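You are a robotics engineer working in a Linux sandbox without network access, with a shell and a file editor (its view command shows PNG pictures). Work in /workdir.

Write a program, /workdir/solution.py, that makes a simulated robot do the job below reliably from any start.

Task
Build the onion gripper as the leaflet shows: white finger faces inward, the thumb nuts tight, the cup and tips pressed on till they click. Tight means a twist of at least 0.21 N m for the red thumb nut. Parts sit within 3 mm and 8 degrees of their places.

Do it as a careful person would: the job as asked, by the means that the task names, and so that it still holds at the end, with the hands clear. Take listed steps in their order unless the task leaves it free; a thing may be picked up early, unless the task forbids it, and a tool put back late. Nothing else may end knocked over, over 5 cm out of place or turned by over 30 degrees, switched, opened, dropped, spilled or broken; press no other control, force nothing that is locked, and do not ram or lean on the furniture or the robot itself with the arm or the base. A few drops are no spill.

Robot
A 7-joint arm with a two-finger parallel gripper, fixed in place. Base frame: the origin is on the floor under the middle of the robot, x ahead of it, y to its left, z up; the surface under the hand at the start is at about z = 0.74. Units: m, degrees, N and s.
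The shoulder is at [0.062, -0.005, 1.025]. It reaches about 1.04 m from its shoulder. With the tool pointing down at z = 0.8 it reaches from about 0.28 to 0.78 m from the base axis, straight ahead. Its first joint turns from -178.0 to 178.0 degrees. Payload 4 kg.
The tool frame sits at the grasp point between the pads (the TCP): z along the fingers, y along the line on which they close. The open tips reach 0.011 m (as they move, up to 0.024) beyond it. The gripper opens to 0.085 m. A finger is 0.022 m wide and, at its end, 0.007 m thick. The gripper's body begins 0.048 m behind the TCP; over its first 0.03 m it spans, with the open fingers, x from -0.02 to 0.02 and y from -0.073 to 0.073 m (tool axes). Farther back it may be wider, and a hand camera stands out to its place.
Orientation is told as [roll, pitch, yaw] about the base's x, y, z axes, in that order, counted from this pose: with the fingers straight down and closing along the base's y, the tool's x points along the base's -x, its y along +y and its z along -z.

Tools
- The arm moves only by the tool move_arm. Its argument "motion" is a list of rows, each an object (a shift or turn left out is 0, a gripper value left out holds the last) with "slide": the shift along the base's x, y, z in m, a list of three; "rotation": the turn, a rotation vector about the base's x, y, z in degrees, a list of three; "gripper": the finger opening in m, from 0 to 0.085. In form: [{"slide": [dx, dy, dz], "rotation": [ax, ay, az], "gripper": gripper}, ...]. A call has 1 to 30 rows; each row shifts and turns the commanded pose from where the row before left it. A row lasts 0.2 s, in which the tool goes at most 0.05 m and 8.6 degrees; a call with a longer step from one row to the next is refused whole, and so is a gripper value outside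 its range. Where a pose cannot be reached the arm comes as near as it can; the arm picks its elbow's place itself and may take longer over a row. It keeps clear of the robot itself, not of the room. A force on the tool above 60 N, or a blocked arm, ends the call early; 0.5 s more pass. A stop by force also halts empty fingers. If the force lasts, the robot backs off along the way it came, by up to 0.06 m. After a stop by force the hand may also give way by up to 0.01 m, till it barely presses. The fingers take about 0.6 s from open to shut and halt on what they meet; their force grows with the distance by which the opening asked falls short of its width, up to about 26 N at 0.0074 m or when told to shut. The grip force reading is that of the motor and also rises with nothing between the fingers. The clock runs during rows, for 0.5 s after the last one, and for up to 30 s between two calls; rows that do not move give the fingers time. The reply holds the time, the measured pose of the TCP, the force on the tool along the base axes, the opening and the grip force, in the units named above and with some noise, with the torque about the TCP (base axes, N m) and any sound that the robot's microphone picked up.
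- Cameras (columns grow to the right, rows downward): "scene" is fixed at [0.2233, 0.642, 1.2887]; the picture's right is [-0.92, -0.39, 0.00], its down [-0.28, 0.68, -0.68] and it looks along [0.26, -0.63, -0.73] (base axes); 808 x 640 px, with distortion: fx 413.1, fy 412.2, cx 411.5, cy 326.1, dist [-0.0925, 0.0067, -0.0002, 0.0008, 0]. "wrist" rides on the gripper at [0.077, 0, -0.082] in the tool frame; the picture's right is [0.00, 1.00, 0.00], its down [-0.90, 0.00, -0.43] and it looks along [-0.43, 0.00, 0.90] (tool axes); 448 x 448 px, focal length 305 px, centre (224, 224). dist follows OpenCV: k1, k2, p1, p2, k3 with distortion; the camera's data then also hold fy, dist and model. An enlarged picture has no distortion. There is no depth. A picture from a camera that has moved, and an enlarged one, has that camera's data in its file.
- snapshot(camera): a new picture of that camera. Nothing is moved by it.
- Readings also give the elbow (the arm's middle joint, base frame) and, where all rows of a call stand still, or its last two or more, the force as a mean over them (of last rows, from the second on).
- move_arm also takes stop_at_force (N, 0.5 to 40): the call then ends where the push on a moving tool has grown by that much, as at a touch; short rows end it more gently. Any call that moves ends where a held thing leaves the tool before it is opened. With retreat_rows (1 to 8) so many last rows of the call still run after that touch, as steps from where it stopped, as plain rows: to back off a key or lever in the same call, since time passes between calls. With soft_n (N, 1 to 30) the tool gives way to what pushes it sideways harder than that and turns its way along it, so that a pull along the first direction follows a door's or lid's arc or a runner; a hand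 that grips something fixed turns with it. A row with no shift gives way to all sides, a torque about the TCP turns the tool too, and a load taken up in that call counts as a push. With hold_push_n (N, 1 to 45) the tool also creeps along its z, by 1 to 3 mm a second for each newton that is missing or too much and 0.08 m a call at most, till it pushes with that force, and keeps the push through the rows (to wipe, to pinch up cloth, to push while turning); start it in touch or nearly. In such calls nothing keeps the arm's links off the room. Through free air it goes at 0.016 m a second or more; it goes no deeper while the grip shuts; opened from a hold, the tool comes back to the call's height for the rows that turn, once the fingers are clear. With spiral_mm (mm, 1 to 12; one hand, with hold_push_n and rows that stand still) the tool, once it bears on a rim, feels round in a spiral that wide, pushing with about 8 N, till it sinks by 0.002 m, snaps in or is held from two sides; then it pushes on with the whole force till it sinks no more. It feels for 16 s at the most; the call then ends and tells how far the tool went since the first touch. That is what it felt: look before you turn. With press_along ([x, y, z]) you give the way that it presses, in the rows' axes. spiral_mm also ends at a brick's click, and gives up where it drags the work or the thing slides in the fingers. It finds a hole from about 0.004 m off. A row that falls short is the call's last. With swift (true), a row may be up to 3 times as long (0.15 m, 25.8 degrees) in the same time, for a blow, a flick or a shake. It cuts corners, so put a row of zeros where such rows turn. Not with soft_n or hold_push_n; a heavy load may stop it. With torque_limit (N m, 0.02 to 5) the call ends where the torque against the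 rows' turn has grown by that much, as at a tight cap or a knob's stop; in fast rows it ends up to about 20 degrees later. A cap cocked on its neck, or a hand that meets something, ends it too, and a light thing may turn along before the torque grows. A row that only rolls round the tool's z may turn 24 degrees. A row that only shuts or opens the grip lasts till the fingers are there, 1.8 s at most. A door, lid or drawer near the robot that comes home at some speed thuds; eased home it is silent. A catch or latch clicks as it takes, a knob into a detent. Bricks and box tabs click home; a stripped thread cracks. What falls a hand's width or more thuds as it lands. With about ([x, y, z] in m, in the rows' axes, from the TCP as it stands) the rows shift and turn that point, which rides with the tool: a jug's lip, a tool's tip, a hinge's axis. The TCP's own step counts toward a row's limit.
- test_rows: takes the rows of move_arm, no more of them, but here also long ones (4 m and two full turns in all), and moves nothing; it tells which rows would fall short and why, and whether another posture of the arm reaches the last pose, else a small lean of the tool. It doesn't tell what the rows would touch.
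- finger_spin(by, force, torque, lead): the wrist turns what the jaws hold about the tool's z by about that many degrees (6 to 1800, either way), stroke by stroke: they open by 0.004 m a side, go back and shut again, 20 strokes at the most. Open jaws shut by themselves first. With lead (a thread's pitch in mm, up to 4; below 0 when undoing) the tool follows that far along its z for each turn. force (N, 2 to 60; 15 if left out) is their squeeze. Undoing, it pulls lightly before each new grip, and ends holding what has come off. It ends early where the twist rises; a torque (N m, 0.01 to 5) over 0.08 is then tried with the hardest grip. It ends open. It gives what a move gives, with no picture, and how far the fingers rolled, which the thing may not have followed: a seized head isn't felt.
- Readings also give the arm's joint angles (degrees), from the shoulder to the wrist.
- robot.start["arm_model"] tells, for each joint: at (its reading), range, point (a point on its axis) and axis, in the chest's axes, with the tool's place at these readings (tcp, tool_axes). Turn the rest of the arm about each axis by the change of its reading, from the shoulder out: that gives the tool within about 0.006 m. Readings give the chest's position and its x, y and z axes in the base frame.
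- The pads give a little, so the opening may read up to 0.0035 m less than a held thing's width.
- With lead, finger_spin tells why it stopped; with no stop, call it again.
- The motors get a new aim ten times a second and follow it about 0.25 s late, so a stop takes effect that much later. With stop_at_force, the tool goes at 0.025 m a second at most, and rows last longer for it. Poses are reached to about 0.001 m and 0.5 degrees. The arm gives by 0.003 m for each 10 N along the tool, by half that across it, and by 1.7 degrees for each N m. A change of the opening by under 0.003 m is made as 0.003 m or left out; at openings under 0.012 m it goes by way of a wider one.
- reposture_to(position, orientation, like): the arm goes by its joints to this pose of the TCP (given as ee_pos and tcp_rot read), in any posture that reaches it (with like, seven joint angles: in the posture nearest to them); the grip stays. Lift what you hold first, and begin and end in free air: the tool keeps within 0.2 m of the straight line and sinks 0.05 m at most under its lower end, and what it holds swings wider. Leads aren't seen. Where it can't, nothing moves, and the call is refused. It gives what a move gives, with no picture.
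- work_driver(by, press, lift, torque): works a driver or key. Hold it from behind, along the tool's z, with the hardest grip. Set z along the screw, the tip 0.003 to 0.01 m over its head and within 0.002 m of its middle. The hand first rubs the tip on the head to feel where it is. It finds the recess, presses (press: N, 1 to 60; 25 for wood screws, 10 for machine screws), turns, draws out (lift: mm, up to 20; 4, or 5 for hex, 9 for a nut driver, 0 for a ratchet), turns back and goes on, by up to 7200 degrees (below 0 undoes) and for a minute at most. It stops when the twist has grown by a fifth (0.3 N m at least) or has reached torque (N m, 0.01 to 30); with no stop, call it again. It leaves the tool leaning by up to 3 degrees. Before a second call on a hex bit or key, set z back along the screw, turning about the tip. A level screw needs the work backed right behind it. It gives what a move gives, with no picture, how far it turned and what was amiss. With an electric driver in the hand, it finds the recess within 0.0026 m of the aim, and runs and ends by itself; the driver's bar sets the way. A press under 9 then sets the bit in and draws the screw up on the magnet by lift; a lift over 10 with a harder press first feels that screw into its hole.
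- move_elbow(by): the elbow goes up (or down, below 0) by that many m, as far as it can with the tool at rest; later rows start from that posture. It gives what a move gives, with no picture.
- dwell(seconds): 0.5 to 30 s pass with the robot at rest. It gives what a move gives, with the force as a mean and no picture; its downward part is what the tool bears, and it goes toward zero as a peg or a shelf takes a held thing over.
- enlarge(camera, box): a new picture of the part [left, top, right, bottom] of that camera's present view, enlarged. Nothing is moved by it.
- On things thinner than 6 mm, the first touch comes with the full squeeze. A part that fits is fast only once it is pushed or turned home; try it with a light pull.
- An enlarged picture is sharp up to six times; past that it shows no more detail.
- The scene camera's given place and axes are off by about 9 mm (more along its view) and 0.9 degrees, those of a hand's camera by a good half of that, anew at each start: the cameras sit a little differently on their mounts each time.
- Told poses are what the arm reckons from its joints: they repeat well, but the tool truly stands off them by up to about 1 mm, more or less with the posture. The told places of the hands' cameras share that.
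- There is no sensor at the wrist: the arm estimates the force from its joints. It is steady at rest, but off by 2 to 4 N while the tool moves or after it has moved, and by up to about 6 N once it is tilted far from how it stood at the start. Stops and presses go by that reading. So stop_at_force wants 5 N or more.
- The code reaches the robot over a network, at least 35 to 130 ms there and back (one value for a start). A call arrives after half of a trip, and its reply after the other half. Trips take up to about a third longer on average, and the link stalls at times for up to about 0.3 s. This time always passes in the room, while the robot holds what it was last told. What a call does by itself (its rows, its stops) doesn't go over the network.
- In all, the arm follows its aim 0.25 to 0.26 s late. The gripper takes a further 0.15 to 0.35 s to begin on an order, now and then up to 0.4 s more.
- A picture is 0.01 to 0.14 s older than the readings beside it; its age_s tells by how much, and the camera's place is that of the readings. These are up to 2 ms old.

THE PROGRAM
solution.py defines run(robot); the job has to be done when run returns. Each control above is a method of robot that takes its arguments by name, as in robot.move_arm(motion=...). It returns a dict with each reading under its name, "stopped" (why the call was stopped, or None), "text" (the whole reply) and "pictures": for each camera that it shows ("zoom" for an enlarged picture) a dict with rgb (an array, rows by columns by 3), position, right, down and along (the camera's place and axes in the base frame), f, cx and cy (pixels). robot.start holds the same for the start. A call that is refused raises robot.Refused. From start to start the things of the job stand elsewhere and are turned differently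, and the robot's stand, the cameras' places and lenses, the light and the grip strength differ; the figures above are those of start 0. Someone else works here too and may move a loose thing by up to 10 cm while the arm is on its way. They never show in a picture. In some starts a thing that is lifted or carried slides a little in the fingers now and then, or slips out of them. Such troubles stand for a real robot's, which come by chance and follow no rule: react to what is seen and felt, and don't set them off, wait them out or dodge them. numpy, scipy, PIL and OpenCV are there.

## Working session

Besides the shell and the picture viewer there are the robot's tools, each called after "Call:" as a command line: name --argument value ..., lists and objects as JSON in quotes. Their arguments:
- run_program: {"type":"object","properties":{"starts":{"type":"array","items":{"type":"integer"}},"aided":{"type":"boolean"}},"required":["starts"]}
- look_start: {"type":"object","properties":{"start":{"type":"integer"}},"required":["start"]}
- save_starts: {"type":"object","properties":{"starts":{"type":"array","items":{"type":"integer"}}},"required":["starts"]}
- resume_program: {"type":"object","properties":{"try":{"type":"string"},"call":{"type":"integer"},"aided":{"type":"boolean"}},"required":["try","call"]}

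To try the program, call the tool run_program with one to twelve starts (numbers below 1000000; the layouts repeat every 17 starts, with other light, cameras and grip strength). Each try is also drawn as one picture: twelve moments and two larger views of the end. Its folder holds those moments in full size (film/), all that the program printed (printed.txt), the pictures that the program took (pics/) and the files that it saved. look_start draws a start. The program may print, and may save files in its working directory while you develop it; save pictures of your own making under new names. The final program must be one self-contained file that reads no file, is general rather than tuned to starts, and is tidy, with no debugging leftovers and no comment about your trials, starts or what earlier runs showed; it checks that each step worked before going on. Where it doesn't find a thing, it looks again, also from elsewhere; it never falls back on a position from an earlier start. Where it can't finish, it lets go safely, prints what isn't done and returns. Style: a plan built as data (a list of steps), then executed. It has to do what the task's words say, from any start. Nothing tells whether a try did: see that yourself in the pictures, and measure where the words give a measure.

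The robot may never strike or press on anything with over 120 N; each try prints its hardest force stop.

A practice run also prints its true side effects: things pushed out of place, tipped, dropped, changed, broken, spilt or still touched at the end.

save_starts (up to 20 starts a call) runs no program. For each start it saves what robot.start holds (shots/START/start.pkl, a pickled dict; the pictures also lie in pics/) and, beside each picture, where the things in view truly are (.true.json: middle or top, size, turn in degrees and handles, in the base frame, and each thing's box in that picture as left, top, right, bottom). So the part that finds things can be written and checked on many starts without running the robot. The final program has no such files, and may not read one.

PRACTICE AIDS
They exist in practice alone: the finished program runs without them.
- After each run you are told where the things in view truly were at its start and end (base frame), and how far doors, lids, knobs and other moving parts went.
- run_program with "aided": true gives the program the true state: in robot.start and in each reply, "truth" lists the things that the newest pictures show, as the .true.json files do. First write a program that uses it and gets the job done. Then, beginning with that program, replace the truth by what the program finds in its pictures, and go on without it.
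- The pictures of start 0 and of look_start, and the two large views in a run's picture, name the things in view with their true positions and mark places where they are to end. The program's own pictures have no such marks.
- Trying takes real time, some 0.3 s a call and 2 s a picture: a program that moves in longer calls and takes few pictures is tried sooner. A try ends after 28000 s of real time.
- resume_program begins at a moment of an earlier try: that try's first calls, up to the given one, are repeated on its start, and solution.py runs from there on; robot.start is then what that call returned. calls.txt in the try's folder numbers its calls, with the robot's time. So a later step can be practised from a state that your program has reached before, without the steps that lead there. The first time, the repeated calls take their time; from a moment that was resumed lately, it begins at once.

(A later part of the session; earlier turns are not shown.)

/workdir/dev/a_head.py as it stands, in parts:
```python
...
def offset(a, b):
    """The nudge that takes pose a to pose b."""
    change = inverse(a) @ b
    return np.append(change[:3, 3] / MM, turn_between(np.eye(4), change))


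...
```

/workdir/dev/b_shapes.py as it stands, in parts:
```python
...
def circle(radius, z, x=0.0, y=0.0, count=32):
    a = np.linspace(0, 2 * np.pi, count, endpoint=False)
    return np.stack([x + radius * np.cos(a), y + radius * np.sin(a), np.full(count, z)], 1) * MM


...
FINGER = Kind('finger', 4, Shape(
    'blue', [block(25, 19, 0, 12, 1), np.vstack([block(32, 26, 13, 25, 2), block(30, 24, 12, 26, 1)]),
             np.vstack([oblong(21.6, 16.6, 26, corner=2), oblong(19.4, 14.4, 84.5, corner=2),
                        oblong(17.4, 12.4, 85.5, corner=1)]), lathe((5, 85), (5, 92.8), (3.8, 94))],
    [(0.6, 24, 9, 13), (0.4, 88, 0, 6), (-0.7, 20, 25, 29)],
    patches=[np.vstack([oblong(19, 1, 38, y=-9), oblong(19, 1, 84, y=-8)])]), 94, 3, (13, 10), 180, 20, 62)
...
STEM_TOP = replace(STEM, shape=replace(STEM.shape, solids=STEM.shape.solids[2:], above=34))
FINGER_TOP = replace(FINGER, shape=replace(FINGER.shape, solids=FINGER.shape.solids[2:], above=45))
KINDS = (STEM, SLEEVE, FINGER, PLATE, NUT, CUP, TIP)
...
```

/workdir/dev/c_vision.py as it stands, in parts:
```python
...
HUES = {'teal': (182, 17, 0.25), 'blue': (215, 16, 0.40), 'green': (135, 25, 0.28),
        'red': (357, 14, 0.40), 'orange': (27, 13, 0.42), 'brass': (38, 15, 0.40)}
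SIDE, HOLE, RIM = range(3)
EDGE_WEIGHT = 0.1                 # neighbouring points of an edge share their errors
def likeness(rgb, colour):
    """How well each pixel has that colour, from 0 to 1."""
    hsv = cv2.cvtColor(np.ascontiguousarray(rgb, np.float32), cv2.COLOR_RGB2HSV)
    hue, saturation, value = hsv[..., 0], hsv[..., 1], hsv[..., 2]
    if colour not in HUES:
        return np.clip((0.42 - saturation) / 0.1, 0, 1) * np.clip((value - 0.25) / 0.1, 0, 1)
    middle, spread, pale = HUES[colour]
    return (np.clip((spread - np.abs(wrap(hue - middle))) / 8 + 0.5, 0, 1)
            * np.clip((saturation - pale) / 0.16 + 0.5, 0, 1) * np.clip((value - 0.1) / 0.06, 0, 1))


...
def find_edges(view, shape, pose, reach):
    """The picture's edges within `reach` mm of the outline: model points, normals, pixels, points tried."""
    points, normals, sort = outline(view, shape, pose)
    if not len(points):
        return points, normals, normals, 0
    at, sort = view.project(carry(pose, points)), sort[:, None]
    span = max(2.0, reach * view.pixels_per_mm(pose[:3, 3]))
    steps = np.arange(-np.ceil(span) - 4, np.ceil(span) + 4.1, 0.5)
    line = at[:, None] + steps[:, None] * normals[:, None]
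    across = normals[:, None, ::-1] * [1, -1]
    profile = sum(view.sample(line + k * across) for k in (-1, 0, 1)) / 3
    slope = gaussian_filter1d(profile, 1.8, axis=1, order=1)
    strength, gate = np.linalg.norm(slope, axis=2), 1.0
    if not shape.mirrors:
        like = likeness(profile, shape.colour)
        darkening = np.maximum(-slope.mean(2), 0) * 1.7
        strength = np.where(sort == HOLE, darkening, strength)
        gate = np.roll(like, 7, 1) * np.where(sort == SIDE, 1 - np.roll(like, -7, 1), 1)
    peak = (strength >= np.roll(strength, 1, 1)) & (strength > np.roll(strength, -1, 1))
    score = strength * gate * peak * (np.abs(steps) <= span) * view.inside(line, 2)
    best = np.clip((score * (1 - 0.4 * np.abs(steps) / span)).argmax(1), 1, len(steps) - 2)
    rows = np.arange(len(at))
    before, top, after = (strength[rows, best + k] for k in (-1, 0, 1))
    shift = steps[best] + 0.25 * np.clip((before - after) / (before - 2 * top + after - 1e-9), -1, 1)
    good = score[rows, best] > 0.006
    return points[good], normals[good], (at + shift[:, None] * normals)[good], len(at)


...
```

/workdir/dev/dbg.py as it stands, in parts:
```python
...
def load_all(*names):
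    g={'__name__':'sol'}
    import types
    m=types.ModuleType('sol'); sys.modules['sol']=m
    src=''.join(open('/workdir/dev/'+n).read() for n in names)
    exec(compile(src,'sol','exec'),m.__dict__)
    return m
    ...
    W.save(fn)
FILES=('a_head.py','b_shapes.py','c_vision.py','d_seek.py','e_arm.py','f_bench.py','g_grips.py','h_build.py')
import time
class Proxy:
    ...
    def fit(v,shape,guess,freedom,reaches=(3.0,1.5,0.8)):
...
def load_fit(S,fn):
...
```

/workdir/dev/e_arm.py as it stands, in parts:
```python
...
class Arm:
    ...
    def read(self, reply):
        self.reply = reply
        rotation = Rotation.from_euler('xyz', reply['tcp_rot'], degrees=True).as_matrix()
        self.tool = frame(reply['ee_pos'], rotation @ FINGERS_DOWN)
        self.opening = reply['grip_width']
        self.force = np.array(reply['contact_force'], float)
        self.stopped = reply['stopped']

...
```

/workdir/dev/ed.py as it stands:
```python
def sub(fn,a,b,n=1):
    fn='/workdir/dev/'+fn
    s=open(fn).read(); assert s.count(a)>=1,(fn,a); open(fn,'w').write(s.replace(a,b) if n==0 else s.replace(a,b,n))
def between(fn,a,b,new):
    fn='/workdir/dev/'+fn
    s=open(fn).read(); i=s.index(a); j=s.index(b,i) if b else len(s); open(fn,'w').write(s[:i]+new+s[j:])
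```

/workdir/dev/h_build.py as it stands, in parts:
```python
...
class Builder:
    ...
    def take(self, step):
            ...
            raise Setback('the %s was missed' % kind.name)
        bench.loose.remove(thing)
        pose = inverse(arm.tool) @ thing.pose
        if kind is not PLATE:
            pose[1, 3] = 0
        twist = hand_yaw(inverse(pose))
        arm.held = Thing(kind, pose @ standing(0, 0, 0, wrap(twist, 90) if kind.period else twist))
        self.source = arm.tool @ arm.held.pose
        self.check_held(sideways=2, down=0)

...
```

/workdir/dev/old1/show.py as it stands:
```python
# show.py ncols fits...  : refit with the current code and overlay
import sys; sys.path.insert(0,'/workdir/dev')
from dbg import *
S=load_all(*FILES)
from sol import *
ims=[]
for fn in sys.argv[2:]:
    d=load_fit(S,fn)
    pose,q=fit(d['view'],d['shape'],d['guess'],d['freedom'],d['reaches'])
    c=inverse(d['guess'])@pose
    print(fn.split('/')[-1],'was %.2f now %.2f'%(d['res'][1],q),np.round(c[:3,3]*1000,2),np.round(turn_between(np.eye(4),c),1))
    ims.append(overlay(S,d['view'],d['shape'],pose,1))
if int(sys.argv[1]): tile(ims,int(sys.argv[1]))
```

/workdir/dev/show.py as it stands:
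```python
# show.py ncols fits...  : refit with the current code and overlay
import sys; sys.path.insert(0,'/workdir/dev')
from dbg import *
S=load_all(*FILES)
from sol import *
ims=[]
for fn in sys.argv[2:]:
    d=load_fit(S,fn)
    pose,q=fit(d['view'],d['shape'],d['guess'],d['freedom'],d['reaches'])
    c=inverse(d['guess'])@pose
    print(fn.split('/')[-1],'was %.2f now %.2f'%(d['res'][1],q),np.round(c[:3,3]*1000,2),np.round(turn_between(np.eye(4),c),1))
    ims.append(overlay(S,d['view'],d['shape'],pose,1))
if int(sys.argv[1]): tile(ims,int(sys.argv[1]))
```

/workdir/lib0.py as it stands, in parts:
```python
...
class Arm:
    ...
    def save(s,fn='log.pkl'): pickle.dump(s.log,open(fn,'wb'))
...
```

View /workdir/pics/a.png

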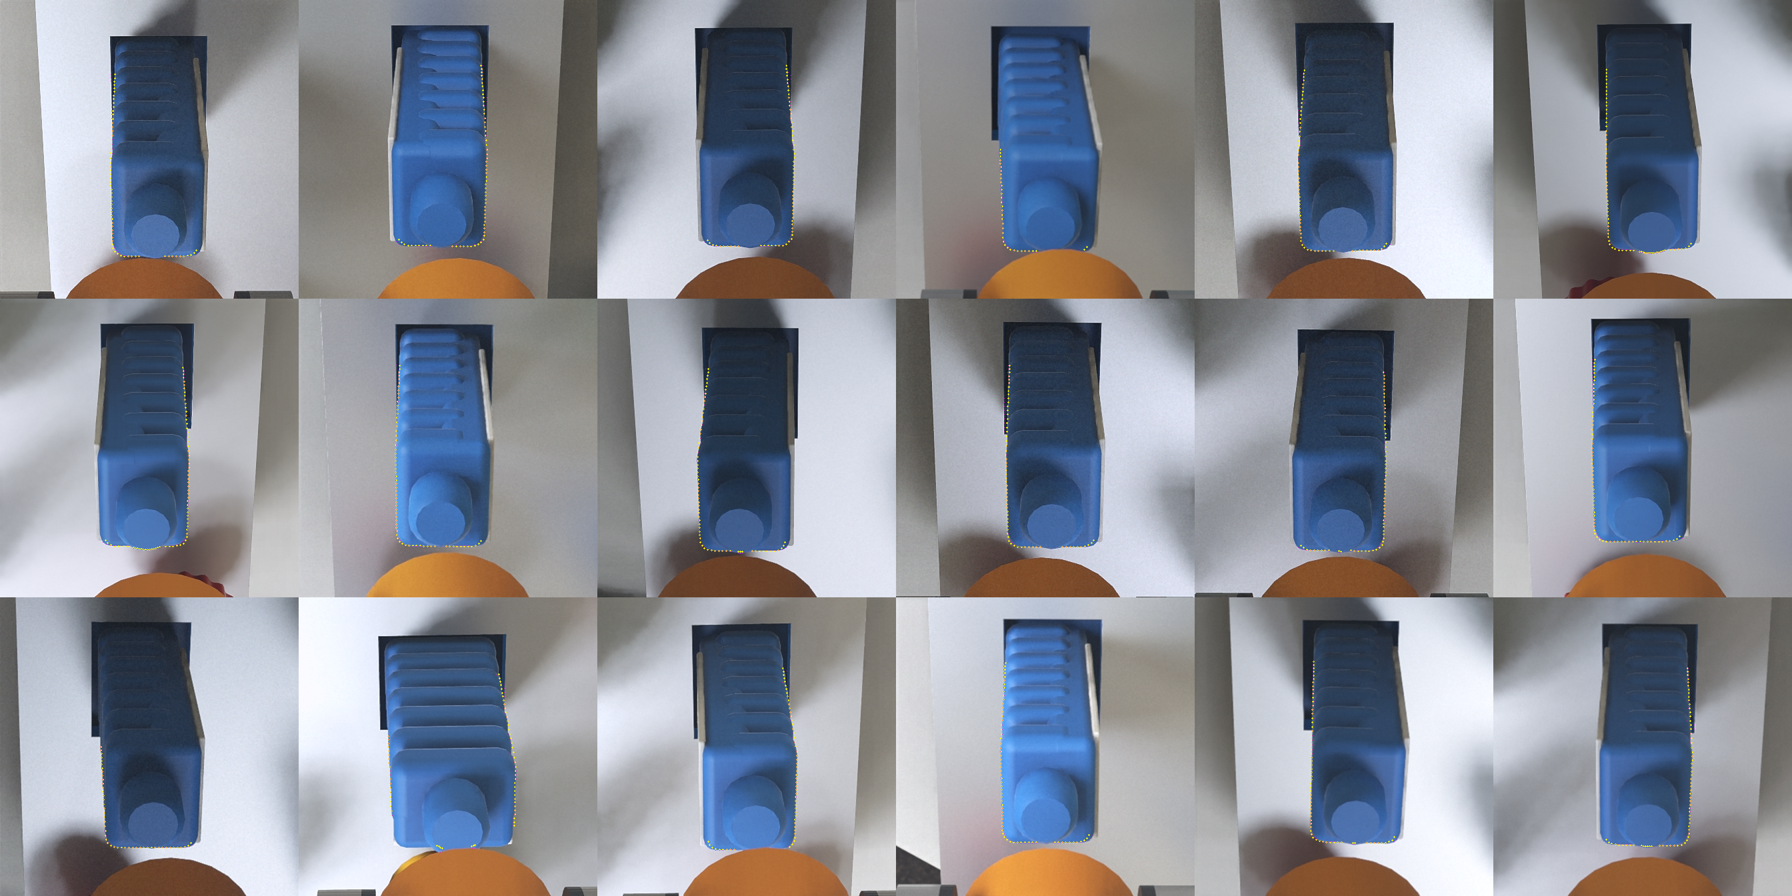

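```bash
cd /workdir/dev; python - <<'E'
from ed import *
sub('b_shapes.py',"FINGER_TOP = replace(FINGER, shape=replace(FINGER.shape, solids=FINGER.shape.solids[2:], above=45))",
"FINGER_TOP = replace(FINGER, shape=replace(FINGER.shape, solids=FINGER.shape.solids[2:], rims=[circle(3.8, 94)],\n                                           above=45))")
E
python show.py 6 $(ls ../runs/02[12]*/fits/*FINGER_TOP* | awk 'NR%3==0' | head -17) ../runs/022_start8/fits/0485*; python -c "
from PIL import Image
im=Image.open('/workdir/pics/a.png'); im.resize((im.width*2//3,im.height*2//3)).save('/workdir/pics/a.png')"
```

```text
0561_151_sight_pin_FINGER_TOP.pkl was 0.92 now 0.94 [-1.83 -0.61  0.  ] [0.  0.  0.2]
0490_134_sight_pin_FINGER_TOP.pkl was 0.95 now 0.85 [ 0.55 -1.3   0.  ] [ 0.   0.  -0.7]
0586_158_sight_pin_FINGER_TOP.pkl was 0.92 now 0.85 [0.6  0.15 0.  ] [ 0.   0.  -0.3]
0528_150_sight_pin_FINGER_TOP.pkl was 0.97 now 0.84 [-0.89  0.65  0.  ] [ 0.   0.  -0.9]
0505_144_sight_pin_FINGER_TOP.pkl was 0.92 now 0.93 [-0.8   0.67  0.  ] [0.  0.  0.4]
0475_138_sight_pin_FINGER_TOP.pkl was 0.96 now 0.92 [-1.19 -0.62  0.  ] [0.  0.  0.9]
0569_162_sight_pin_FINGER_TOP.pkl was 0.93 now 0.89 [ 1.1  -0.72  0.  ] [ 0.   0.  -0.1]
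0590_162_sight_pin_FINGER_TOP.pkl was 0.99 now 0.90 [-0.39  1.32  0.  ] [ 0.  0. -0.]
0508_146_sight_pin_FINGER_TOP.pkl was 0.90 now 0.88 [-1.24  0.65  0.  ] [0. 0. 0.]
0510_140_sight_pin_FINGER_TOP.pkl was 0.94 now 0.88 [-0.52 -0.11  0.  ] [0.  0.  1.1]
0610_165_sight_pin_FINGER_TOP.pkl was 0.92 now 0.88 [ 1.17 -0.14  0.  ] [ 0.   0.  -0.3]
0573_161_sight_pin_FINGER_TOP.pkl was 0.94 now 0.80 [0.22 1.12 0.  ] [0.  0.  0.6]
0532_158_sight_pin_FINGER_TOP.pkl was 1.00 now 0.86 [-0.2 -0.   0. ] [ 0.   0.  -0.2]
0476_140_sight_pin_FINGER_TOP.pkl was 0.87 now 0.82 [ 0.73 -2.57  0.  ] [0.  0.  0.2]
0570_164_sight_pin_FINGER_TOP.pkl was 0.89 now 0.91 [1.66 0.66 0.  ] [ 0.   0.  -0.2]
0540_156_sight_pin_FINGER_TOP.pkl was 0.97 now 0.91 [-0.47  0.56  0.  ] [0.  0.  0.7]
0514_148_sight_pin_FINGER_TOP.pkl was 0.91 now 0.89 [-0.22 -1.54  0.  ] [0.  0.  0.3]
0485_141_sight_pin_FINGER_TOP.pkl was 0.70 now 0.42 [ 1.31 -0.62  0.  ] [ 0.   0.  -0.1]
```

View /workdir/pics/a.png

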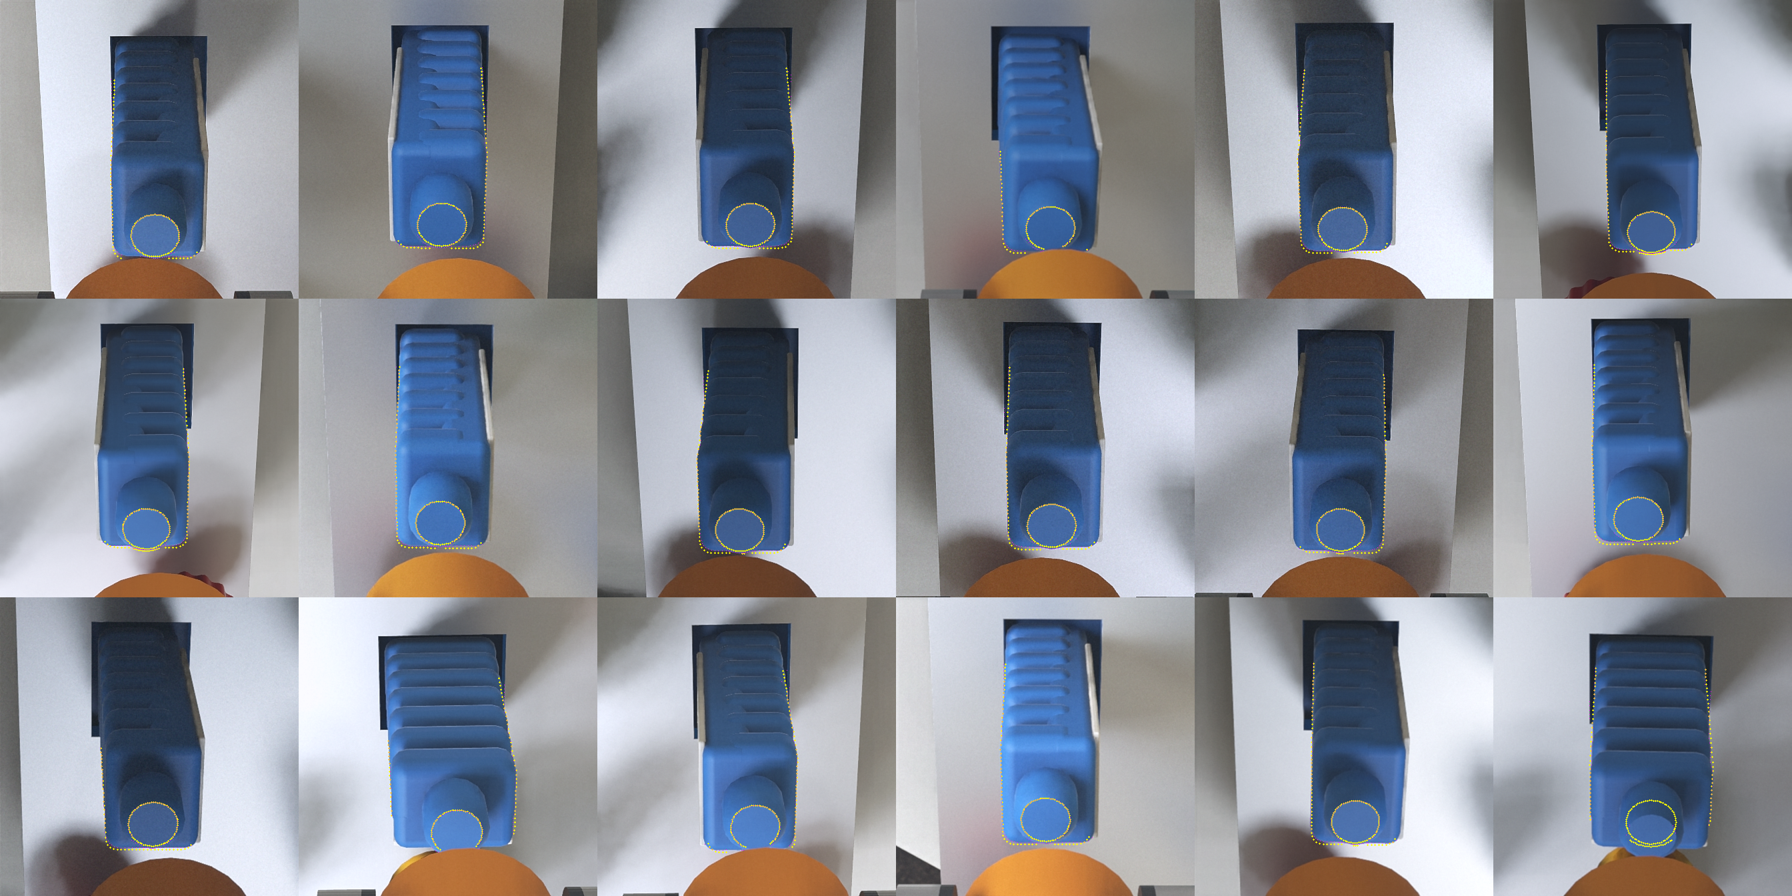

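```bash
cd /workdir/dev; python - <<'E'
import json,glob,numpy as np
for s in range(17):
    T=json.load(open(glob.glob('/workdir/shots/%d/pics/*scene*.true.json'%s)[0]))['things']
    pl=[t for t in T if t['name']=='clamp plate']; pa=[t for t in T if t['name']=='gripper palm'][0]
    n=np.array([t['centre'][:2] for t in T if t['name']=='red thumb nut'])
    if not pl: print(s,'no plate'); continue
    p=np.array(pl[0]['centre'][:2]); r=p-[0.06,0]
    d=n.mean(0)-p if len(n) else r*np.nan
    far=max(np.linalg.norm(np.array(t['centre'][:2])-[0.06,0]) for t in T if t['name']!='clamp plate')
    print(s,'plate',p,'r %.3f'%np.linalg.norm(r),'yaw',pl[0]['yaw'],'to robot %.0f'%np.degrees(np.arctan2(-r[1],-r[0])),'to nuts %.0f'%np.degrees(np.arctan2(d[1],d[0])),len(n),'palm',pa['centre'][:2],'r %.3f'%np.linalg.norm(np.array(pa['centre'][:2])-[0.06,0]),pa['yaw'],'far %.3f'%far)
E
grep -h "gripped plate" ../runs/02[12]*/notes.txt
```

```text
0 plate [0.705 0.133] r 0.659 yaw -45.0 to robot -168 to nuts -145 3 palm [0.466, 0.235] r 0.469 -60.0 far 0.636
1 plate [0.74  0.168] r 0.700 yaw -45.0 to robot -166 to nuts -144 3 palm [0.458, 0.256] r 0.473 -164.0 far 0.666
2 plate [0.811 0.168] r 0.770 yaw -45.0 to robot -167 to nuts -145 3 palm [0.571, 0.299] r 0.592 29.0 far 0.749
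3 plate [0.846 0.133] r 0.797 yaw -45.0 to robot -170 to nuts -144 3 palm [0.568, 0.239] r 0.561 148.0 far 0.764
4 plate [0.705 0.133] r 0.659 yaw -45.0 to robot -168 to nuts -145 3 palm [0.411, 0.217] r 0.413 -76.0 far 0.624
5 plate [0.811 0.168] r 0.770 yaw -45.0 to robot -167 to nuts -145 3 palm [0.596, 0.298] r 0.613 -40.0 far 0.729
6 plate [0.776 0.135] r 0.729 yaw -43.0 to robot -169 to nuts -143 3 palm [0.458, 0.213] r 0.451 -56.0 far 0.699
7 plate [0.811 0.097] r 0.757 yaw -45.0 to robot -173 to nuts -145 3 palm [0.515, 0.166] r 0.484 78.0 far 0.759
8 plate [0.705 0.132] r 0.658 yaw -45.0 to robot -168 to nuts -145 3 palm [0.403, 0.216] r 0.405 128.0 far 0.646
9 plate [0.776 0.132] r 0.728 yaw -45.0 to robot -170 to nuts -145 3 palm [0.537, 0.247] r 0.537 -27.0 far 0.692
10 plate [0.811 0.026] r 0.751 yaw -45.0 to robot -178 to nuts -145 3 palm [0.548, 0.135] r 0.506 37.0 far 0.760
11 plate [0.846 0.133] r 0.797 yaw -45.0 to robot -170 to nuts -144 3 palm [0.59, 0.249] r 0.586 -21.0 far 0.797
12 plate [0.764 0.194] r 0.730 yaw -44.0 to robot -165 to nuts -143 3 palm [0.461, 0.28] r 0.489 146.0 far 0.758
13 plate [0.705 0.133] r 0.659 yaw -45.0 to robot -168 to nuts -145 3 palm [0.473, 0.261] r 0.489 -165.0 far 0.623
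14 plate [ 0.542 -0.505] r 0.698 yaw -90.0 to robot 134 to nuts 180 4 palm [0.458, -0.229] r 0.459 -98.0 far 0.669
15 plate [0.882 0.097] r 0.828 yaw -45.0 to robot -173 to nuts -145 3 palm [0.605, 0.17] r 0.571 -147.0 far 0.779
16 plate [0.811 0.239] r 0.788 yaw -45.0 to robot -162 to nuts -145 3 palm [0.583, 0.4] r 0.658 -34.0 far 0.764
[301 370s] gripped plate 0.0627 26.2 lean 0.1
[295 320s] gripped plate 0.0631 37.8 lean 0.2
[287 405s] gripped plate 0.0631 40.4 lean 9.0
[275 331s] gripped plate 0.0629 38.5 lean 0.3
[269 306s] gripped plate 0.0632 38.5 lean 8.8
[282 358s] gripped plate 0.0632 35.1 lean 5.5
[315 384s] gripped plate 0.0628 26.8 lean 13.9
[333 402s] gripped plate 0.0633 26.1 lean 7.1
[280 326s] gripped plate 0.0626 28.2 lean 1.9
[313 368s] gripped plate 0.0627 27.0 lean 0.0
[291 328s] gripped plate 0.0629 35.8 lean 10.8
[309 347s] gripped plate 0.0632 35.9 lean 3.9
[277 314s] gripped plate 0.0626 34.7 lean 14.0
[295 333s] gripped plate 0.0634 34.5 lean 7.0
[282 325s] gripped plate 0.0631 41.6 lean 1.9
[273 314s] gripped plate 0.0631 25.8 lean 7.5
[290 325s] gripped plate 0.0628 36.1 lean 0.0
[288 326s] gripped plate 0.0628 24.5 lean 2.0
```

```bash
cd /workdir/runs; grep -h "confirm" 02[12]*/notes.txt | sed 's/\[[0-9]* [0-9]*s\] //' | python -c "
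import sys,re,numpy as np,collections
D=collections.defaultdict(list)
for l in sys.stdin:
    k=l.split()[1]; v=[float(x) for x in re.findall(r'-?\d+\.?\d*(?:e[-+]\d+)?',l)]
    D[k].append(v)
np.set_printoptions(precision=2,suppress=True)
for k,v in D.items():
    v=np.array(v); print(k,len(v),'min',v.min(0),'max',v.max(0),'med',np.median(v,0))
"; grep -h "^\[.*\] held" 02[12]*/notes.txt | sed 's/\[[0-9]* [0-9]*s\] //' | python -c "
import sys,re,numpy as np,collections
D=collections.defaultdict(list)
for l in sys.stdin:
    k=l.split()[1]; v=[float(x) for x in re.findall(r'-?\d+\.?\d*(?:e[-+]\d+)?',l)]
    D[k].append(v)
np.set_printoptions(precision=2,suppress=True)
for k,v in D.items():
    v=np.array(v); print('held',k,len(v),'q',np.percentile(v[:,6],[0,5,25,50]),'open',np.percentile(v[:,7]*1000,[0,50,100]),'slides',v[np.abs(v[:,2])>1.5,2])
"; grep -h "pin\|palm \[" 02[12]*/notes.txt | awk '{print $3, $NF}' | sort | awk '{a[$1]=a[$1]" "$2; n[$1]++} END{for(k in a) print k, n[k], substr(a[k],1,120)}'; grep -c felt 02[12]*/notes.txt
```

```text
stem 15 min [-0.36 -0.59  0.49 -0.    0.93] max [ 0.5   0.76  1.33 -0.    0.99] med [-0.09  0.07  0.78  0.    0.98]
sleeve 64 min [-0.78 -0.88 -0.58 -0.    0.73] max [ 0.15  1.16  3.18 -0.    0.94] med [-0.26 -0.15  0.8   0.    0.87]
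finger 64 min [-0.77 -0.94 -0.74 -0.7   0.77] max [0.74 0.59 1.78 0.8  1.  ] med [-0.05 -0.22  0.08  0.    0.83]
plate 15 min [-1.16 -1.38  0.1  -0.12 -0.45 -0.41  0.9 ] max [1.24 0.47 2.18 0.71 0.55 0.42 0.97] med [-0.14 -0.1   0.71  0.08  0.06  0.05  0.95]
nut 60 min [-0.86 -1.08  1.25  0.    0.27] max [0.78 1.02 6.44 0.   0.91] med [-0.21 -0.09  5.28  0.    0.84]
cup 14 min [-0.48 -0.52 -0.69  0.    0.94] max [0.36 0.2  0.06 0.   1.  ] med [-0.13 -0.22 -0.4   0.    0.99]
tip 55 min [-0.57 -0.74 -0.31 -0.    0.94] max [ 0.71  0.9   1.36 -0.    1.  ] med [0.1  0.01 0.79 0.   1.  ]
held stem 31 q [0.73 0.77 0.86 0.94] open [15.5 15.7 16.1] slides [-1.76]
held sleeve 128 q [0.53 0.86 0.91 0.94] open [14.7 15.6 16.4] slides [3.36 2.35]
held finger 130 q [0.06 0.73 0.83 0.87] open [15.8 20.3 20.5] slides [-3.31 -3.48 -1.76]
held plate 63 q [0.82 0.84 0.91 0.97] open [62.6 62.9 63.4] slides [-3.87 -2.24]
held nut 120 q [0.61 0.65 0.71 0.75] open [25.8 28.  28.1] slides []
held cup 34 q [0.55 0.59 0.84 0.9 ] open [32.7 33.3 33.7] slides []
held tip 117 q [0.44 0.72 0.78 0.84] open [21.6 22.8 22.9] slides []
palm 453  -0.13] -0.21] -0.22] -0.27] -0.27] -0.34] -0.72] -0.75] 0.05] 0.12] 0.13] 0.13] 0.22] 0.45] 0.46] 0.62 0.68 0.68 0.69 0
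pin 135  0.0 0.2 0.22 0.23 0.61 0.7 0.7 0.81 0.81 0.83 0.85 0.85 0.86 0.86 0.87 0.87 0.87 0.87 0.87 0.88 0.88 0.88 0.88 0.88 0.8
021_start0/notes.txt:7
021_start1/notes.txt:0
021_start15/notes.txt:0
021_start2/notes.txt:7
021_start4/notes.txt:3
021_start5/notes.txt:0
022_start10/notes.txt:1
022_start11/notes.txt:2
022_start12/notes.txt:2
022_start14/notes.txt:1
022_start15/notes.txt:2
022_start16/notes.txt:2
022_start20/notes.txt:0
022_start6/notes.txt:0
022_start7/notes.txt:0
022_start8/notes.txt:4
022_start9/notes.txt:3
```

```bash
cd /workdir/runs; for d in 02[12]*; do awk -v d=$d '/=====/{st=$4" "$5} /gripped/{g=$NF} /\] down/{dn=$0} /felt/{sub(/^\[[^]]*\] /,"",dn); l=$0; sub(/^\[[^]]*\] /,"",l); print d,st,"L"g,substr(dn,1,28),"|",substr(l,1,60)} /\] pin/{if($NF<0.65) print d,st,$0}' $d/notes.txt; done | cut -c5-
```

```text
start0 sleeve 2 L0.1 down [-0.12  0.11 19.5 ] [-1 | felt [-0.62  0.68 -0.4 ] [-5.2 -1.4  6.4] None
start0 sleeve 3 L0.0 down [ 0.08  0.1  20.39] [-2 | felt [-0.14  0.58  0.59] [-2.5 -2.3  6.9] None
start0 sleeve 4 L0.1 down [ 0.3   0.26 20.15] [ 0 | felt [-0.8  -0.02  0.05] [-0.5  1.1 -0.1] stopped in row 3: 
start0 nut 1 L0.1 down [ 0.72  0.49 12.42] [-1 | felt [-0.76 -1.25  5.82] [-0.3  0.8 -0.9] stopped in row 3: 
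start0 nut 2 L0.2 down [ 0.78  0.22 11.99] [-1 | felt [-1.19 -0.77  5.59] [-0.2  0.2 -1.9] stopped in row 3: 
start0 tip 1 L0.5 down [2.200e-01 1.000e-02 1. | felt [ 1.16  0.18 10.72] [-3.6  0.8  5.7] None
start0 tip 1 L0.5 down [2.200e-01 1.000e-02 1. | felt [ 1.33  0.54 10.62] [-0.2 -2.2  7. ] None
start2 sleeve 2 L0.1 down [ 0.57 -0.07 19.55] [0. | felt [ 0.52  0.13 -0.15] [-3.8 -2.7 10.4] None
start2 sleeve 3 L0.2 down [-0.27 -0.22 19.17] [-1 | felt [-0.44  0.05 -0.63] [-2.5 -3.6  9.3] None
start2 sleeve 4 L12.2 down [ 0.88  0.15 20.72] [1. | felt [1.05 0.31 2.22] [ 1.5 -1.6  6.8] None
start2 finger 3 L0.1 down [-0.1  -0.38  9.63] [-1 | felt [ 0.12  0.   -0.87] [-2.6 -3.   6.6] None
start2 nut 1 L0.2 down [ 0.54 -0.5  11.14] [-1 | felt [ 0.23 -0.88  5.53] [-2.1 -3.3  9.6] None
start2 nut 2 L0.0 down [ 0.02  0.28 12.01] [-0 | felt [-0.32 -1.05  5.7 ] [-0.3  0.   1.8] stopped in row 3: 
start2 nut 3 L0.0 down [ 0.18 -0.47 10.87] [-1 | felt [-1.41 -1.19  5.18] [-3.4  3.2  6.6] None
start2 cup  [451 664s] pin [ 0.23 -0.03  0.  ] 0.2
start2 cup  [477 695s] pin [ 0.21 -0.26  0.  ] 0.23
start2 cup  [501 724s] pin [0.02 0.28 0.  ] 0.22
start4 sleeve 1 L0.3 down [ 0.13  0.11 19.59] [0. | felt [ 0.53 -1.48 -0.61] [ 1.4 -1.   2. ] stopped in row 3: 
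start4 sleeve 3 L0.2 down [ 0.44  0.15 19.19] [-0 | felt [-0.52 -0.87 -0.61] [ 0.4 -0.5  2.5] stopped in row 3: 
start4 sleeve 4 L0.1 down [ 0.32  0.16 18.51] [-0 | felt [ 0.03  0.56 -1.49] [ 0.7 -3.7  8.5] None
start10 sleeve 2 L0.4 down [-0.02 -0.16 19.41] [0. | felt [ 0.02 -0.16 -0.09] [-1.9 -2.4 10.5] None
start11 sleeve 2 L0.1 down [ 0.37 -0.02 19.84] [-1 | felt [-0.11 -0.74 -0.26] [-1.3 -0.3  0.4] stopped in row 3: 
start11 sleeve 4 L20.2 down [ 0.41  0.61 22.32] [-1 | felt [0.15 0.96 2.09] [-1.1 -5.2  7. ] None
start12 sleeve 2 L0.1 down [ 0.   -0.63 19.54] [-1 | felt [-1.29  0.26 -0.27] [-0.9 -0.9  2.1] stopped in row 3: 
start12 sleeve 3 L0.4 down [ 0.37 -0.06 19.12] [-1 | felt [ 0.14  0.45 -0.68] [-3.9 -1.4  6.2] None
start14 nut 1 L0.1 down [ 0.12 -0.19 11.45] [0. | felt [-0.46  0.07  5.85] [0.1 1.2 0.2] stopped in row 3: it 
start15 sleeve 1 L0.2 down [ 0.86  0.35 19.36] [ 0 | felt [ 0.33  0.6  -0.04] [ 0.1 -4.4 10. ] None
start15 finger 2 L0.2 down [-0.21  0.22  8.61] [-1 | felt [-0.81 -0.6  -2.79] [-0.2 -2.5  0.6] stopped in row 3: 
start16 finger 3 L8.1 down [ 1.36 -0.53 10.75] [-0 | felt [ 1.06 -1.75  0.05] [ 1.6 -0.9 -1.3] stopped in row 3: 
start16 nut 2 L0.0 down [-0.17  0.39 13.95] [ 0 | felt [1.98 0.75 7.95] [-1.   1.  -0.7] stopped in row 3: it 
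start16 tip 4 [607 696s] pin [0. 0. 0.] 0.0
start8 sleeve 4 L0.1 down [ 0.55  0.1  20.17] [-1 | felt [-0.97 -0.08  0.17] [-0.8  1.1  3.5] stopped in row 3: 
start8 nut 1 [325 362s] pin [0.21 0.49 0.  ] 0.61
start8 nut 1 L0.4 down [-0.14  0.58 12.65] [-1 | felt [-2.16 -2.92  6.45] [-1.   1.   1.3] stopped in row 3: 
start8 tip 1 L0.1 down [0.3  0.58 8.96] [-1.6  | felt [0.53 0.99 8.56] [-3.4 -2.2 10.5] None
start8 tip 1 L0.1 down [0.3  0.58 8.96] [-1.6  | felt [1.31 1.2  8.06] [-2.7  0.8  8.4] None
start9 sleeve 1 L0.1 down [ 0.46 -0.02 19.59] [-1 | felt [-0.32 -0.64 -0.21] [-0.6  0.1  2.5] stopped in row 3: 
start9 sleeve 3 L0.1 down [ 0.33  0.76 31.49] [-1 | felt [-0.87 -0.84 -0.51] [-1.   0.   1.3] stopped in row 3: 
start9 sleeve 4 L0.4 down [ 0.18 -0.09 19.63] [0. | felt [-1.07 -0.59 -0.18] [-0.4 -0.5  1.4] stopped in row 3: 
```

```bash
cd /workdir/dev; cat > t16.py <<'E'
import sys; sys.path.insert(0,'/workdir/dev')
from dbg import *
import glob, collections, numpy as np
from multiprocessing import Pool
src=''.join(open('/workdir/dev/'+n).read() for n in FILES)
import types
def variant(subs):
    s=src
    for a,b in subs:
        assert a in s,a; s=s.replace(a,b)
    m=types.ModuleType('sol'); sys.modules['sol']=m; exec(compile(s,'sol','exec'),m.__dict__); return m
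V={'base':[],
 'dark':[("np.clip((value - 0.1) / 0.06, 0, 1))","np.clip((value - 0.04) / 0.04, 0, 1))")],
 'dark+sqrt':[("np.clip((value - 0.1) / 0.06, 0, 1))","np.clip((value - 0.04) / 0.04, 0, 1))"),("slope = gaussian_filter1d(profile, 1.8","slope = gaussian_filter1d(0.7*np.sqrt(profile+0.01), 1.8")],
}
M={k:variant(v) for k,v in V.items()}
def job(fn):
    out=[]
    for k,S in M.items():
        d=load_fit(S,fn); p,q=S.fit(d['view'],d['shape'],d['guess'],d['freedom'],d['reaches']); out.append((q,S.offset(d['guess'],p)[:3]))
    return out
fs=[f for f in sorted(glob.glob('../runs/022*/fits/*.pkl')) if any(k in f for k in ('watch','check_held','confirm'))][::2]
import cv2; cv2.setNumThreads(1)
R=Pool(8).map(job,fs)
D=collections.defaultdict(list)
for f,r in zip(fs,R): D[f.split('_')[-1][:-4]+' '+f.split('/')[-1].split('_')[2]].append(r)
np.set_printoptions(precision=2,suppress=True)
for k in sorted(D):
    print(k,len(D[k]),*['| %s %s rms %.2f'%(n,np.percentile([r[i][0] for r in D[k]],[0,10,50]),np.sqrt(np.mean([np.sum(r[i][1]**2) for r in D[k]]))) for i,n in enumerate(V)])
E
nproc; time python t16.py
```

```text
2
CUP check 12 | base [0.71 0.75 0.87] rms 1.04 | dark [0.71 0.75 0.87] rms 1.04 | dark+sqrt [0.67 0.71 0.81] rms 1.08
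CUP confirm 5 | base [0.99 0.99 1.  ] rms 0.60 | dark [0.99 0.99 1.  ] rms 0.60 | dark+sqrt [0.98 0.99 1.  ] rms 0.62
CUP watch 15 | base [0.9  0.93 0.97] rms 0.68 | dark [0.9  0.93 0.97] rms 0.68 | dark+sqrt [0.87 0.87 0.95] rms 0.67
FINGER check 48 | base [0.08 0.76 0.86] rms 1.08 | dark [0.08 0.76 0.86] rms 1.08 | dark+sqrt [0.05 0.71 0.86] rms 0.94
FINGER confirm 11 | base [0.79 0.8  0.9 ] rms 0.89 | dark [0.79 0.8  0.9 ] rms 0.89 | dark+sqrt [0.79 0.79 0.82] rms 0.86
FINGER watch 79 | base [0.79 0.92 0.99] rms 0.80 | dark [0.79 0.92 0.99] rms 0.80 | dark+sqrt [0.65 0.89 0.98] rms 0.78
NUT check 62 | base [0.62 0.67 0.75] rms 1.21 | dark [0.62 0.67 0.75] rms 1.21 | dark+sqrt [0.51 0.65 0.72] rms 1.21
NUT confirm 22 | base [0.45 0.8  0.84] rms 5.34 | dark [0.45 0.8  0.84] rms 5.34 | dark+sqrt [0.43 0.76 0.83] rms 5.31
NUT watch 60 | base [0.65 0.67 0.71] rms 0.77 | dark [0.65 0.67 0.71] rms 0.77 | dark+sqrt [0.64 0.67 0.69] rms 0.74
PLATE check 22 | base [0.84 0.9  0.97] rms 0.52 | dark [0.84 0.9  0.97] rms 0.52 | dark+sqrt [0.84 0.89 0.96] rms 0.51
PLATE watch 13 | base [1. 1. 1.] rms 0.47 | dark [1. 1. 1.] rms 0.47 | dark+sqrt [1. 1. 1.] rms 0.47
SLEEVE check 44 | base [0.78 0.88 0.93] rms 0.58 | dark [0.78 0.88 0.93] rms 0.58 | dark+sqrt [0.78 0.84 0.92] rms 0.58
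SLEEVE confirm 8 | base [0.85 0.86 0.88] rms 1.26 | dark [0.85 0.86 0.88] rms 1.26 | dark+sqrt [0.76 0.77 0.83] rms 1.32
SLEEVE watch 81 | base [0.09 0.91 0.96] rms 1.57 | dark [0.09 0.91 0.96] rms 1.57 | dark+sqrt [0.   0.87 0.94] rms 1.61
STEM check 13 | base [0.73 0.76 0.89] rms 0.67 | dark [0.73 0.76 0.89] rms 0.67 | dark+sqrt [0.66 0.74 0.87] rms 0.67
STEM confirm 2 | base [0.96 0.96 0.96] rms 1.18 | dark [0.96 0.96 0.96] rms 1.18 | dark+sqrt [0.9  0.91 0.92] rms 1.17
STEM watch 18 | base [0.92 0.94 0.96] rms 1.18 | dark [0.92 0.94 0.96] rms 1.18 | dark+sqrt [0.89 0.89 0.93] rms 1.17
TIP check 47 | base [0.46 0.7  0.83] rms 0.53 | dark [0.46 0.7  0.83] rms 0.53 | dark+sqrt [0.45 0.68 0.8 ] rms 0.53
TIP confirm 15 | base [0.94 0.97 1.  ] rms 0.91 | dark [0.94 0.97 1.  ] rms 0.91 | dark+sqrt [0.93 0.97 1.  ] rms 0.89
TIP watch 68 | base [0.34 0.6  0.99] rms 1.05 | dark [0.34 0.6  0.99] rms 1.05 | dark+sqrt [0.3  0.57 0.95] rms 1.11
real	0m31.137s
user	0m57.798s
sys	0m3.055s
```

```bash
cd /workdir/dev; python - <<'E'
import sys; sys.path.insert(0,'/workdir/dev')
from dbg import *
S=load_all(*FILES)
import glob,numpy as np,cv2
d=load_fit(S,glob.glob('../runs/022_start16/fits/0597*')[0]); v=d['view']
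np.set_printoptions(precision=2,suppress=True)
for r in range(92,132,4): print(r,v.rgb[r,250],cv2.cvtColor(v.rgb[r:r+1,250:251].copy(),cv2.COLOR_RGB2HSV)[0,0])
for c in range(325,360,4): print(c,v.rgb[280,c],cv2.cvtColor(v.rgb[280:281,c:c+1].copy(),cv2.COLOR_RGB2HSV)[0,0])
E
python - <<'E'
s=open('/workdir/dev/t16.py').read()
i=s.index("V={'base'"); j=s.index("M={k")
s=s[:i]+'''V={'base':[],
 'chroma':[("        strength = np.where(sort == HOLE, darkening, strength)","        tint = np.linalg.norm(gaussian_filter1d(profile / (profile.sum(2, keepdims=True) + 0.1), 1.8, axis=1, order=1), axis=2)\\n        strength = np.choose(sort, [0.5*tint+0.5*strength, darkening, strength])")],
 'pale':[("'orange': (27, 13, 0.42)","'orange': (24, 18, 0.25)")],
}
'''+s[j:].replace("if any(k in f for k in ('watch','check_held','confirm'))][::2]","if any(k in f for k in ('watch','check_held','confirm')) and 'TIP' in f]").replace('Pool(8)','Pool(2)')
open('/workdir/dev/t16.py','w').write(s)
E
python t16.py
```

```text
92 [0.33 0.34 0.35] [225.     0.04   0.35]
96 [0.31 0.32 0.34] [220.     0.07   0.34]
100 [0.3  0.3  0.32] [230.     0.07   0.32]
104 [0.23 0.23 0.25] [240.     0.06   0.25]
108 [0.18 0.18 0.2 ] [240.     0.06   0.2 ]
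112 [0.14 0.12 0.12] [0.   0.14 0.14]
116 [0.18 0.14 0.12] [17.65  0.36  0.18]
120 [0.34 0.22 0.16] [21.7   0.54  0.34]
124 [0.48 0.31 0.18] [24.94  0.63  0.48]
128 [0.5  0.31 0.17] [24.71  0.66  0.5 ]
325 [0.2  0.15 0.12] [17.14  0.4   0.2 ]
329 [0.2  0.15 0.12] [18.95  0.38  0.2 ]
333 [0.18 0.13 0.12] [16.    0.33  0.18]
337 [0.17 0.13 0.12] [10.    0.28  0.17]
341 [0.16 0.13 0.13] [15.    0.2   0.16]
345 [0.3  0.31 0.33] [225.     0.1    0.33]
349 [0.3  0.31 0.33] [225.     0.1    0.33]
353 [0.3  0.31 0.33] [231.43   0.08   0.33]
357 [0.31 0.32 0.34] [225.     0.09   0.34]
TIP check 93 | base [0.46 0.71 0.82] rms 0.67 | chroma [0.47 0.71 0.82] rms 0.67 | pale [0.58 0.8  0.9 ] rms 0.58
TIP confirm 39 | base [0.94 0.99 1.  ] rms 0.93 | chroma [0.94 0.99 1.  ] rms 0.92 | pale [0.93 0.99 1.  ] rms 0.93
TIP watch 129 | base [0.34 0.58 0.99] rms 1.09 | chroma [0.34 0.58 0.99] rms 1.11 | pale [0.47 0.88 1.  ] rms 1.11
```

```bash
cd /workdir/dev; python - <<'E'
s=open('/workdir/dev/t16.py').read()
i=s.index("V={'base'"); j=s.index("M={k")
s=s[:i]+'''A=("    middle, spread, pale = HUES[colour]\\n","    middle, spread, pale = HUES[colour]\\n    saturation = saturation * value / np.maximum(value - 0.09, 0.05)\\n")
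V={'base':[],
 'black':[A],
 'black+':[A,("'orange': (27, 13, 0.42)","'orange': (24, 16, 0.42)")],
}
'''+s[j:].replace(" and 'TIP' in f]"," and not ('SLEEVE' in f or 'PLATE' in f or 'STEM' in f)]")
open('/workdir/dev/t16.py','w').write(s)
E
python t16.py; cat t6.py | head -20
```

```text
CUP check 24 | base [0.64 0.72 0.88] rms 0.96 | black [0.64 0.82 0.9 ] rms 0.90 | black+ [0.64 0.82 0.9 ] rms 0.90
CUP confirm 10 | base [0.94 0.99 1.  ] rms 0.54 | black [0.94 0.99 1.  ] rms 0.54 | black+ [0.94 0.99 1.  ] rms 0.54
CUP watch 30 | base [0.89 0.92 0.97] rms 0.71 | black [0.96 0.98 0.99] rms 0.71 | black+ [0.96 0.98 0.99] rms 0.71
FINGER check 97 | base [0.08 0.75 0.86] rms 1.74 | black [0.05 0.74 0.85] rms 1.71 | black+ [0.05 0.74 0.85] rms 1.71
FINGER confirm 44 | base [0.77 0.8  0.83] rms 0.74 | black [0.79 0.8  0.84] rms 0.74 | black+ [0.79 0.8  0.84] rms 0.74
FINGER watch 135 | base [0.73 0.92 0.99] rms 0.83 | black [0.74 0.93 0.99] rms 0.84 | black+ [0.74 0.93 0.99] rms 0.84
NUT check 126 | base [0.62 0.68 0.74] rms 1.14 | black [0.65 0.72 0.81] rms 1.23 | black+ [0.65 0.72 0.81] rms 1.23
NUT confirm 40 | base [0.26 0.79 0.84] rms 5.20 | black [0.31 0.82 0.87] rms 5.31 | black+ [0.31 0.82 0.87] rms 5.31
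NUT watch 120 | base [0.64 0.67 0.7 ] rms 0.79 | black [0.67 0.74 0.87] rms 0.76 | black+ [0.67 0.74 0.87] rms 0.76
TIP check 93 | base [0.46 0.71 0.82] rms 0.67 | black [0.54 0.77 0.89] rms 0.58 | black+ [0.57 0.8  0.91] rms 0.59
TIP confirm 39 | base [0.94 0.99 1.  ] rms 0.93 | black [0.93 0.99 1.  ] rms 0.93 | black+ [0.93 0.99 1.  ] rms 0.93
TIP watch 129 | base [0.34 0.58 0.99] rms 1.09 | black [0.46 0.79 1.  ] rms 1.11 | black+ [0.47 0.86 1.  ] rms 1.11
from dbg import *
import numpy as np, time, json
S=load_all('a_head.py','b_shapes.py','c_vision.py','d_seek.py')
from sol import *
ims=[]
for s in range(17):
    d=pickle.load(open(f'../shots/{s}/start.pkl','rb')); v=View(d['pictures']['wrist'])
    tr=json.load(open(f'../shots/{s}/pics/000_scene.true.json'))['things']
    c=v.on_level([224,200],0.744); t0=time.time(); out=[]; im=cv2.resize((v.rgb*255).astype(np.uint8),None,fx=1.2,fy=1.2)
    for k in (PALM,STEM,SLEEVE,FINGER,PLATE,NUT,CUP,TIP):
        for t in seek(v,k,{PALM:0.74,PLATE:0.758}.get(k,0.744),c,0.35):
            u=v.project(carry(t.pose,[0,0,k.height*MM/2]))*1.2
            cv2.putText(im,'%s%d'%(k.name[:2],t.q*100)+(' %d'%yaw_of(t.pose) if k.period else ''),tuple(int(a) for a in u),0,0.45,(255,255,0),1)
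    print(s,round(time.time()-t0,1),end='; '); ims.append(im)
tile(ims[:12],4)
```

```bash
cd /workdir/dev; python - <<'E'
from ed import *
sub('c_vision.py',"    middle, spread, pale = HUES[colour]\n","    middle, spread, pale = HUES[colour]\n    saturation = saturation * value / np.maximum(value - HAZE, 0.05)\n")
sub('c_vision.py',"'orange': (27, 13, 0.42)","'orange': (24, 16, 0.42)")
sub('c_vision.py',"SIDE, HOLE, RIM","HAZE = 0.09                       # the grey that lies over a picture's shadows\nSIDE, HOLE, RIM")
E
cd ../runs; sed -n '3,16p' 021_start2/notes.txt | cut -c1-200; sed -n '35,42p' 021_start2/calls.txt | cut -c1-250; ls 021_start2/pics | sed -n '14,24p'; grep -n -B3 -A3 "SETBACK" 012_start3/notes.txt | cut -c1-200 | head -30; sed -n '223,229p' 012_start3/calls.txt | cut -c1-250
```

```text
[18 28s] ===== stem
[22 33s] looked for stem [0.29  0.526] [('tip', [0.355, 0.585]), ('tip', [0.37, 0.489]), ('tip', [0.354, 0.422]), ('tip', [0.398, 0.379]), ('cup', [0.414, 0.459]), ('finger', [0.255, 0.502]), ('finger
[25 37s] watch A stem [292.6 538.3 744.5] 0.0 single [0.2 0.4 1.3] 0.94
[28 40s] watch B stem [292.7 538.6 745.1] 0.0 single [-0.   0.1  0. ] 0.94
[30 43s] watch C stem [292.8 538.7 745.6] 0.0 single [-0.  -0.1 -0. ] 0.96
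[36 48s] gripped stem 0.0156 41.3 lean 0.3
[37 48s] held stem [ 0.29 -0.23 -0.    0.   -0.    0.  ] 0.94 0.0156
[39 52s] SETBACK stem the stem slipped out of the hand tool [0.321 0.526 0.923]
[39 52s] STATE setback39.pkl call 39
[43 54s] STATE state01.pkl call 43
[43 54s] ===== sleeve 1
[46 58s] looked for sleeve [0.669 0.14 ] [('nut', [0.749, -0.026]), ('nut', [0.705, 0.018]), ('nut', [0.661, 0.062]), ('nut', [0.617, 0.106]), ('plate', [0.811, 0.168]), ('sleeve', [0.658, 0.147]), ('
[49 61s] watch A sleeve [658.  146.7 744.4] 0.0 single [0.6 0.2 1.8] 0.92
[52 64s] watch B sleeve [658.2 146.7 745. ] 0.0 single [0.2 0.  0.3] 0.95
35 47.1 s move_arm
36 48.5 s move_arm
37 48.6 s enlarge
38 49.8 s move_arm
39 51.5 s move_arm
40 52.3 s move_arm
41 52.4 s snapshot
42 53.9 s move_arm
011_wrist.png
013_wrist.json
013_wrist.png
016_wrist.json
016_wrist.png
018_wrist.json
018_wrist.png
023_scene.json
023_scene.png
026_wrist.json
026_wrist.png
223 286.4 s move_arm
224 287.6 s move_arm
225 287.7 s enlarge
226 288.9 s move_arm
227 290.4 s move_arm
```

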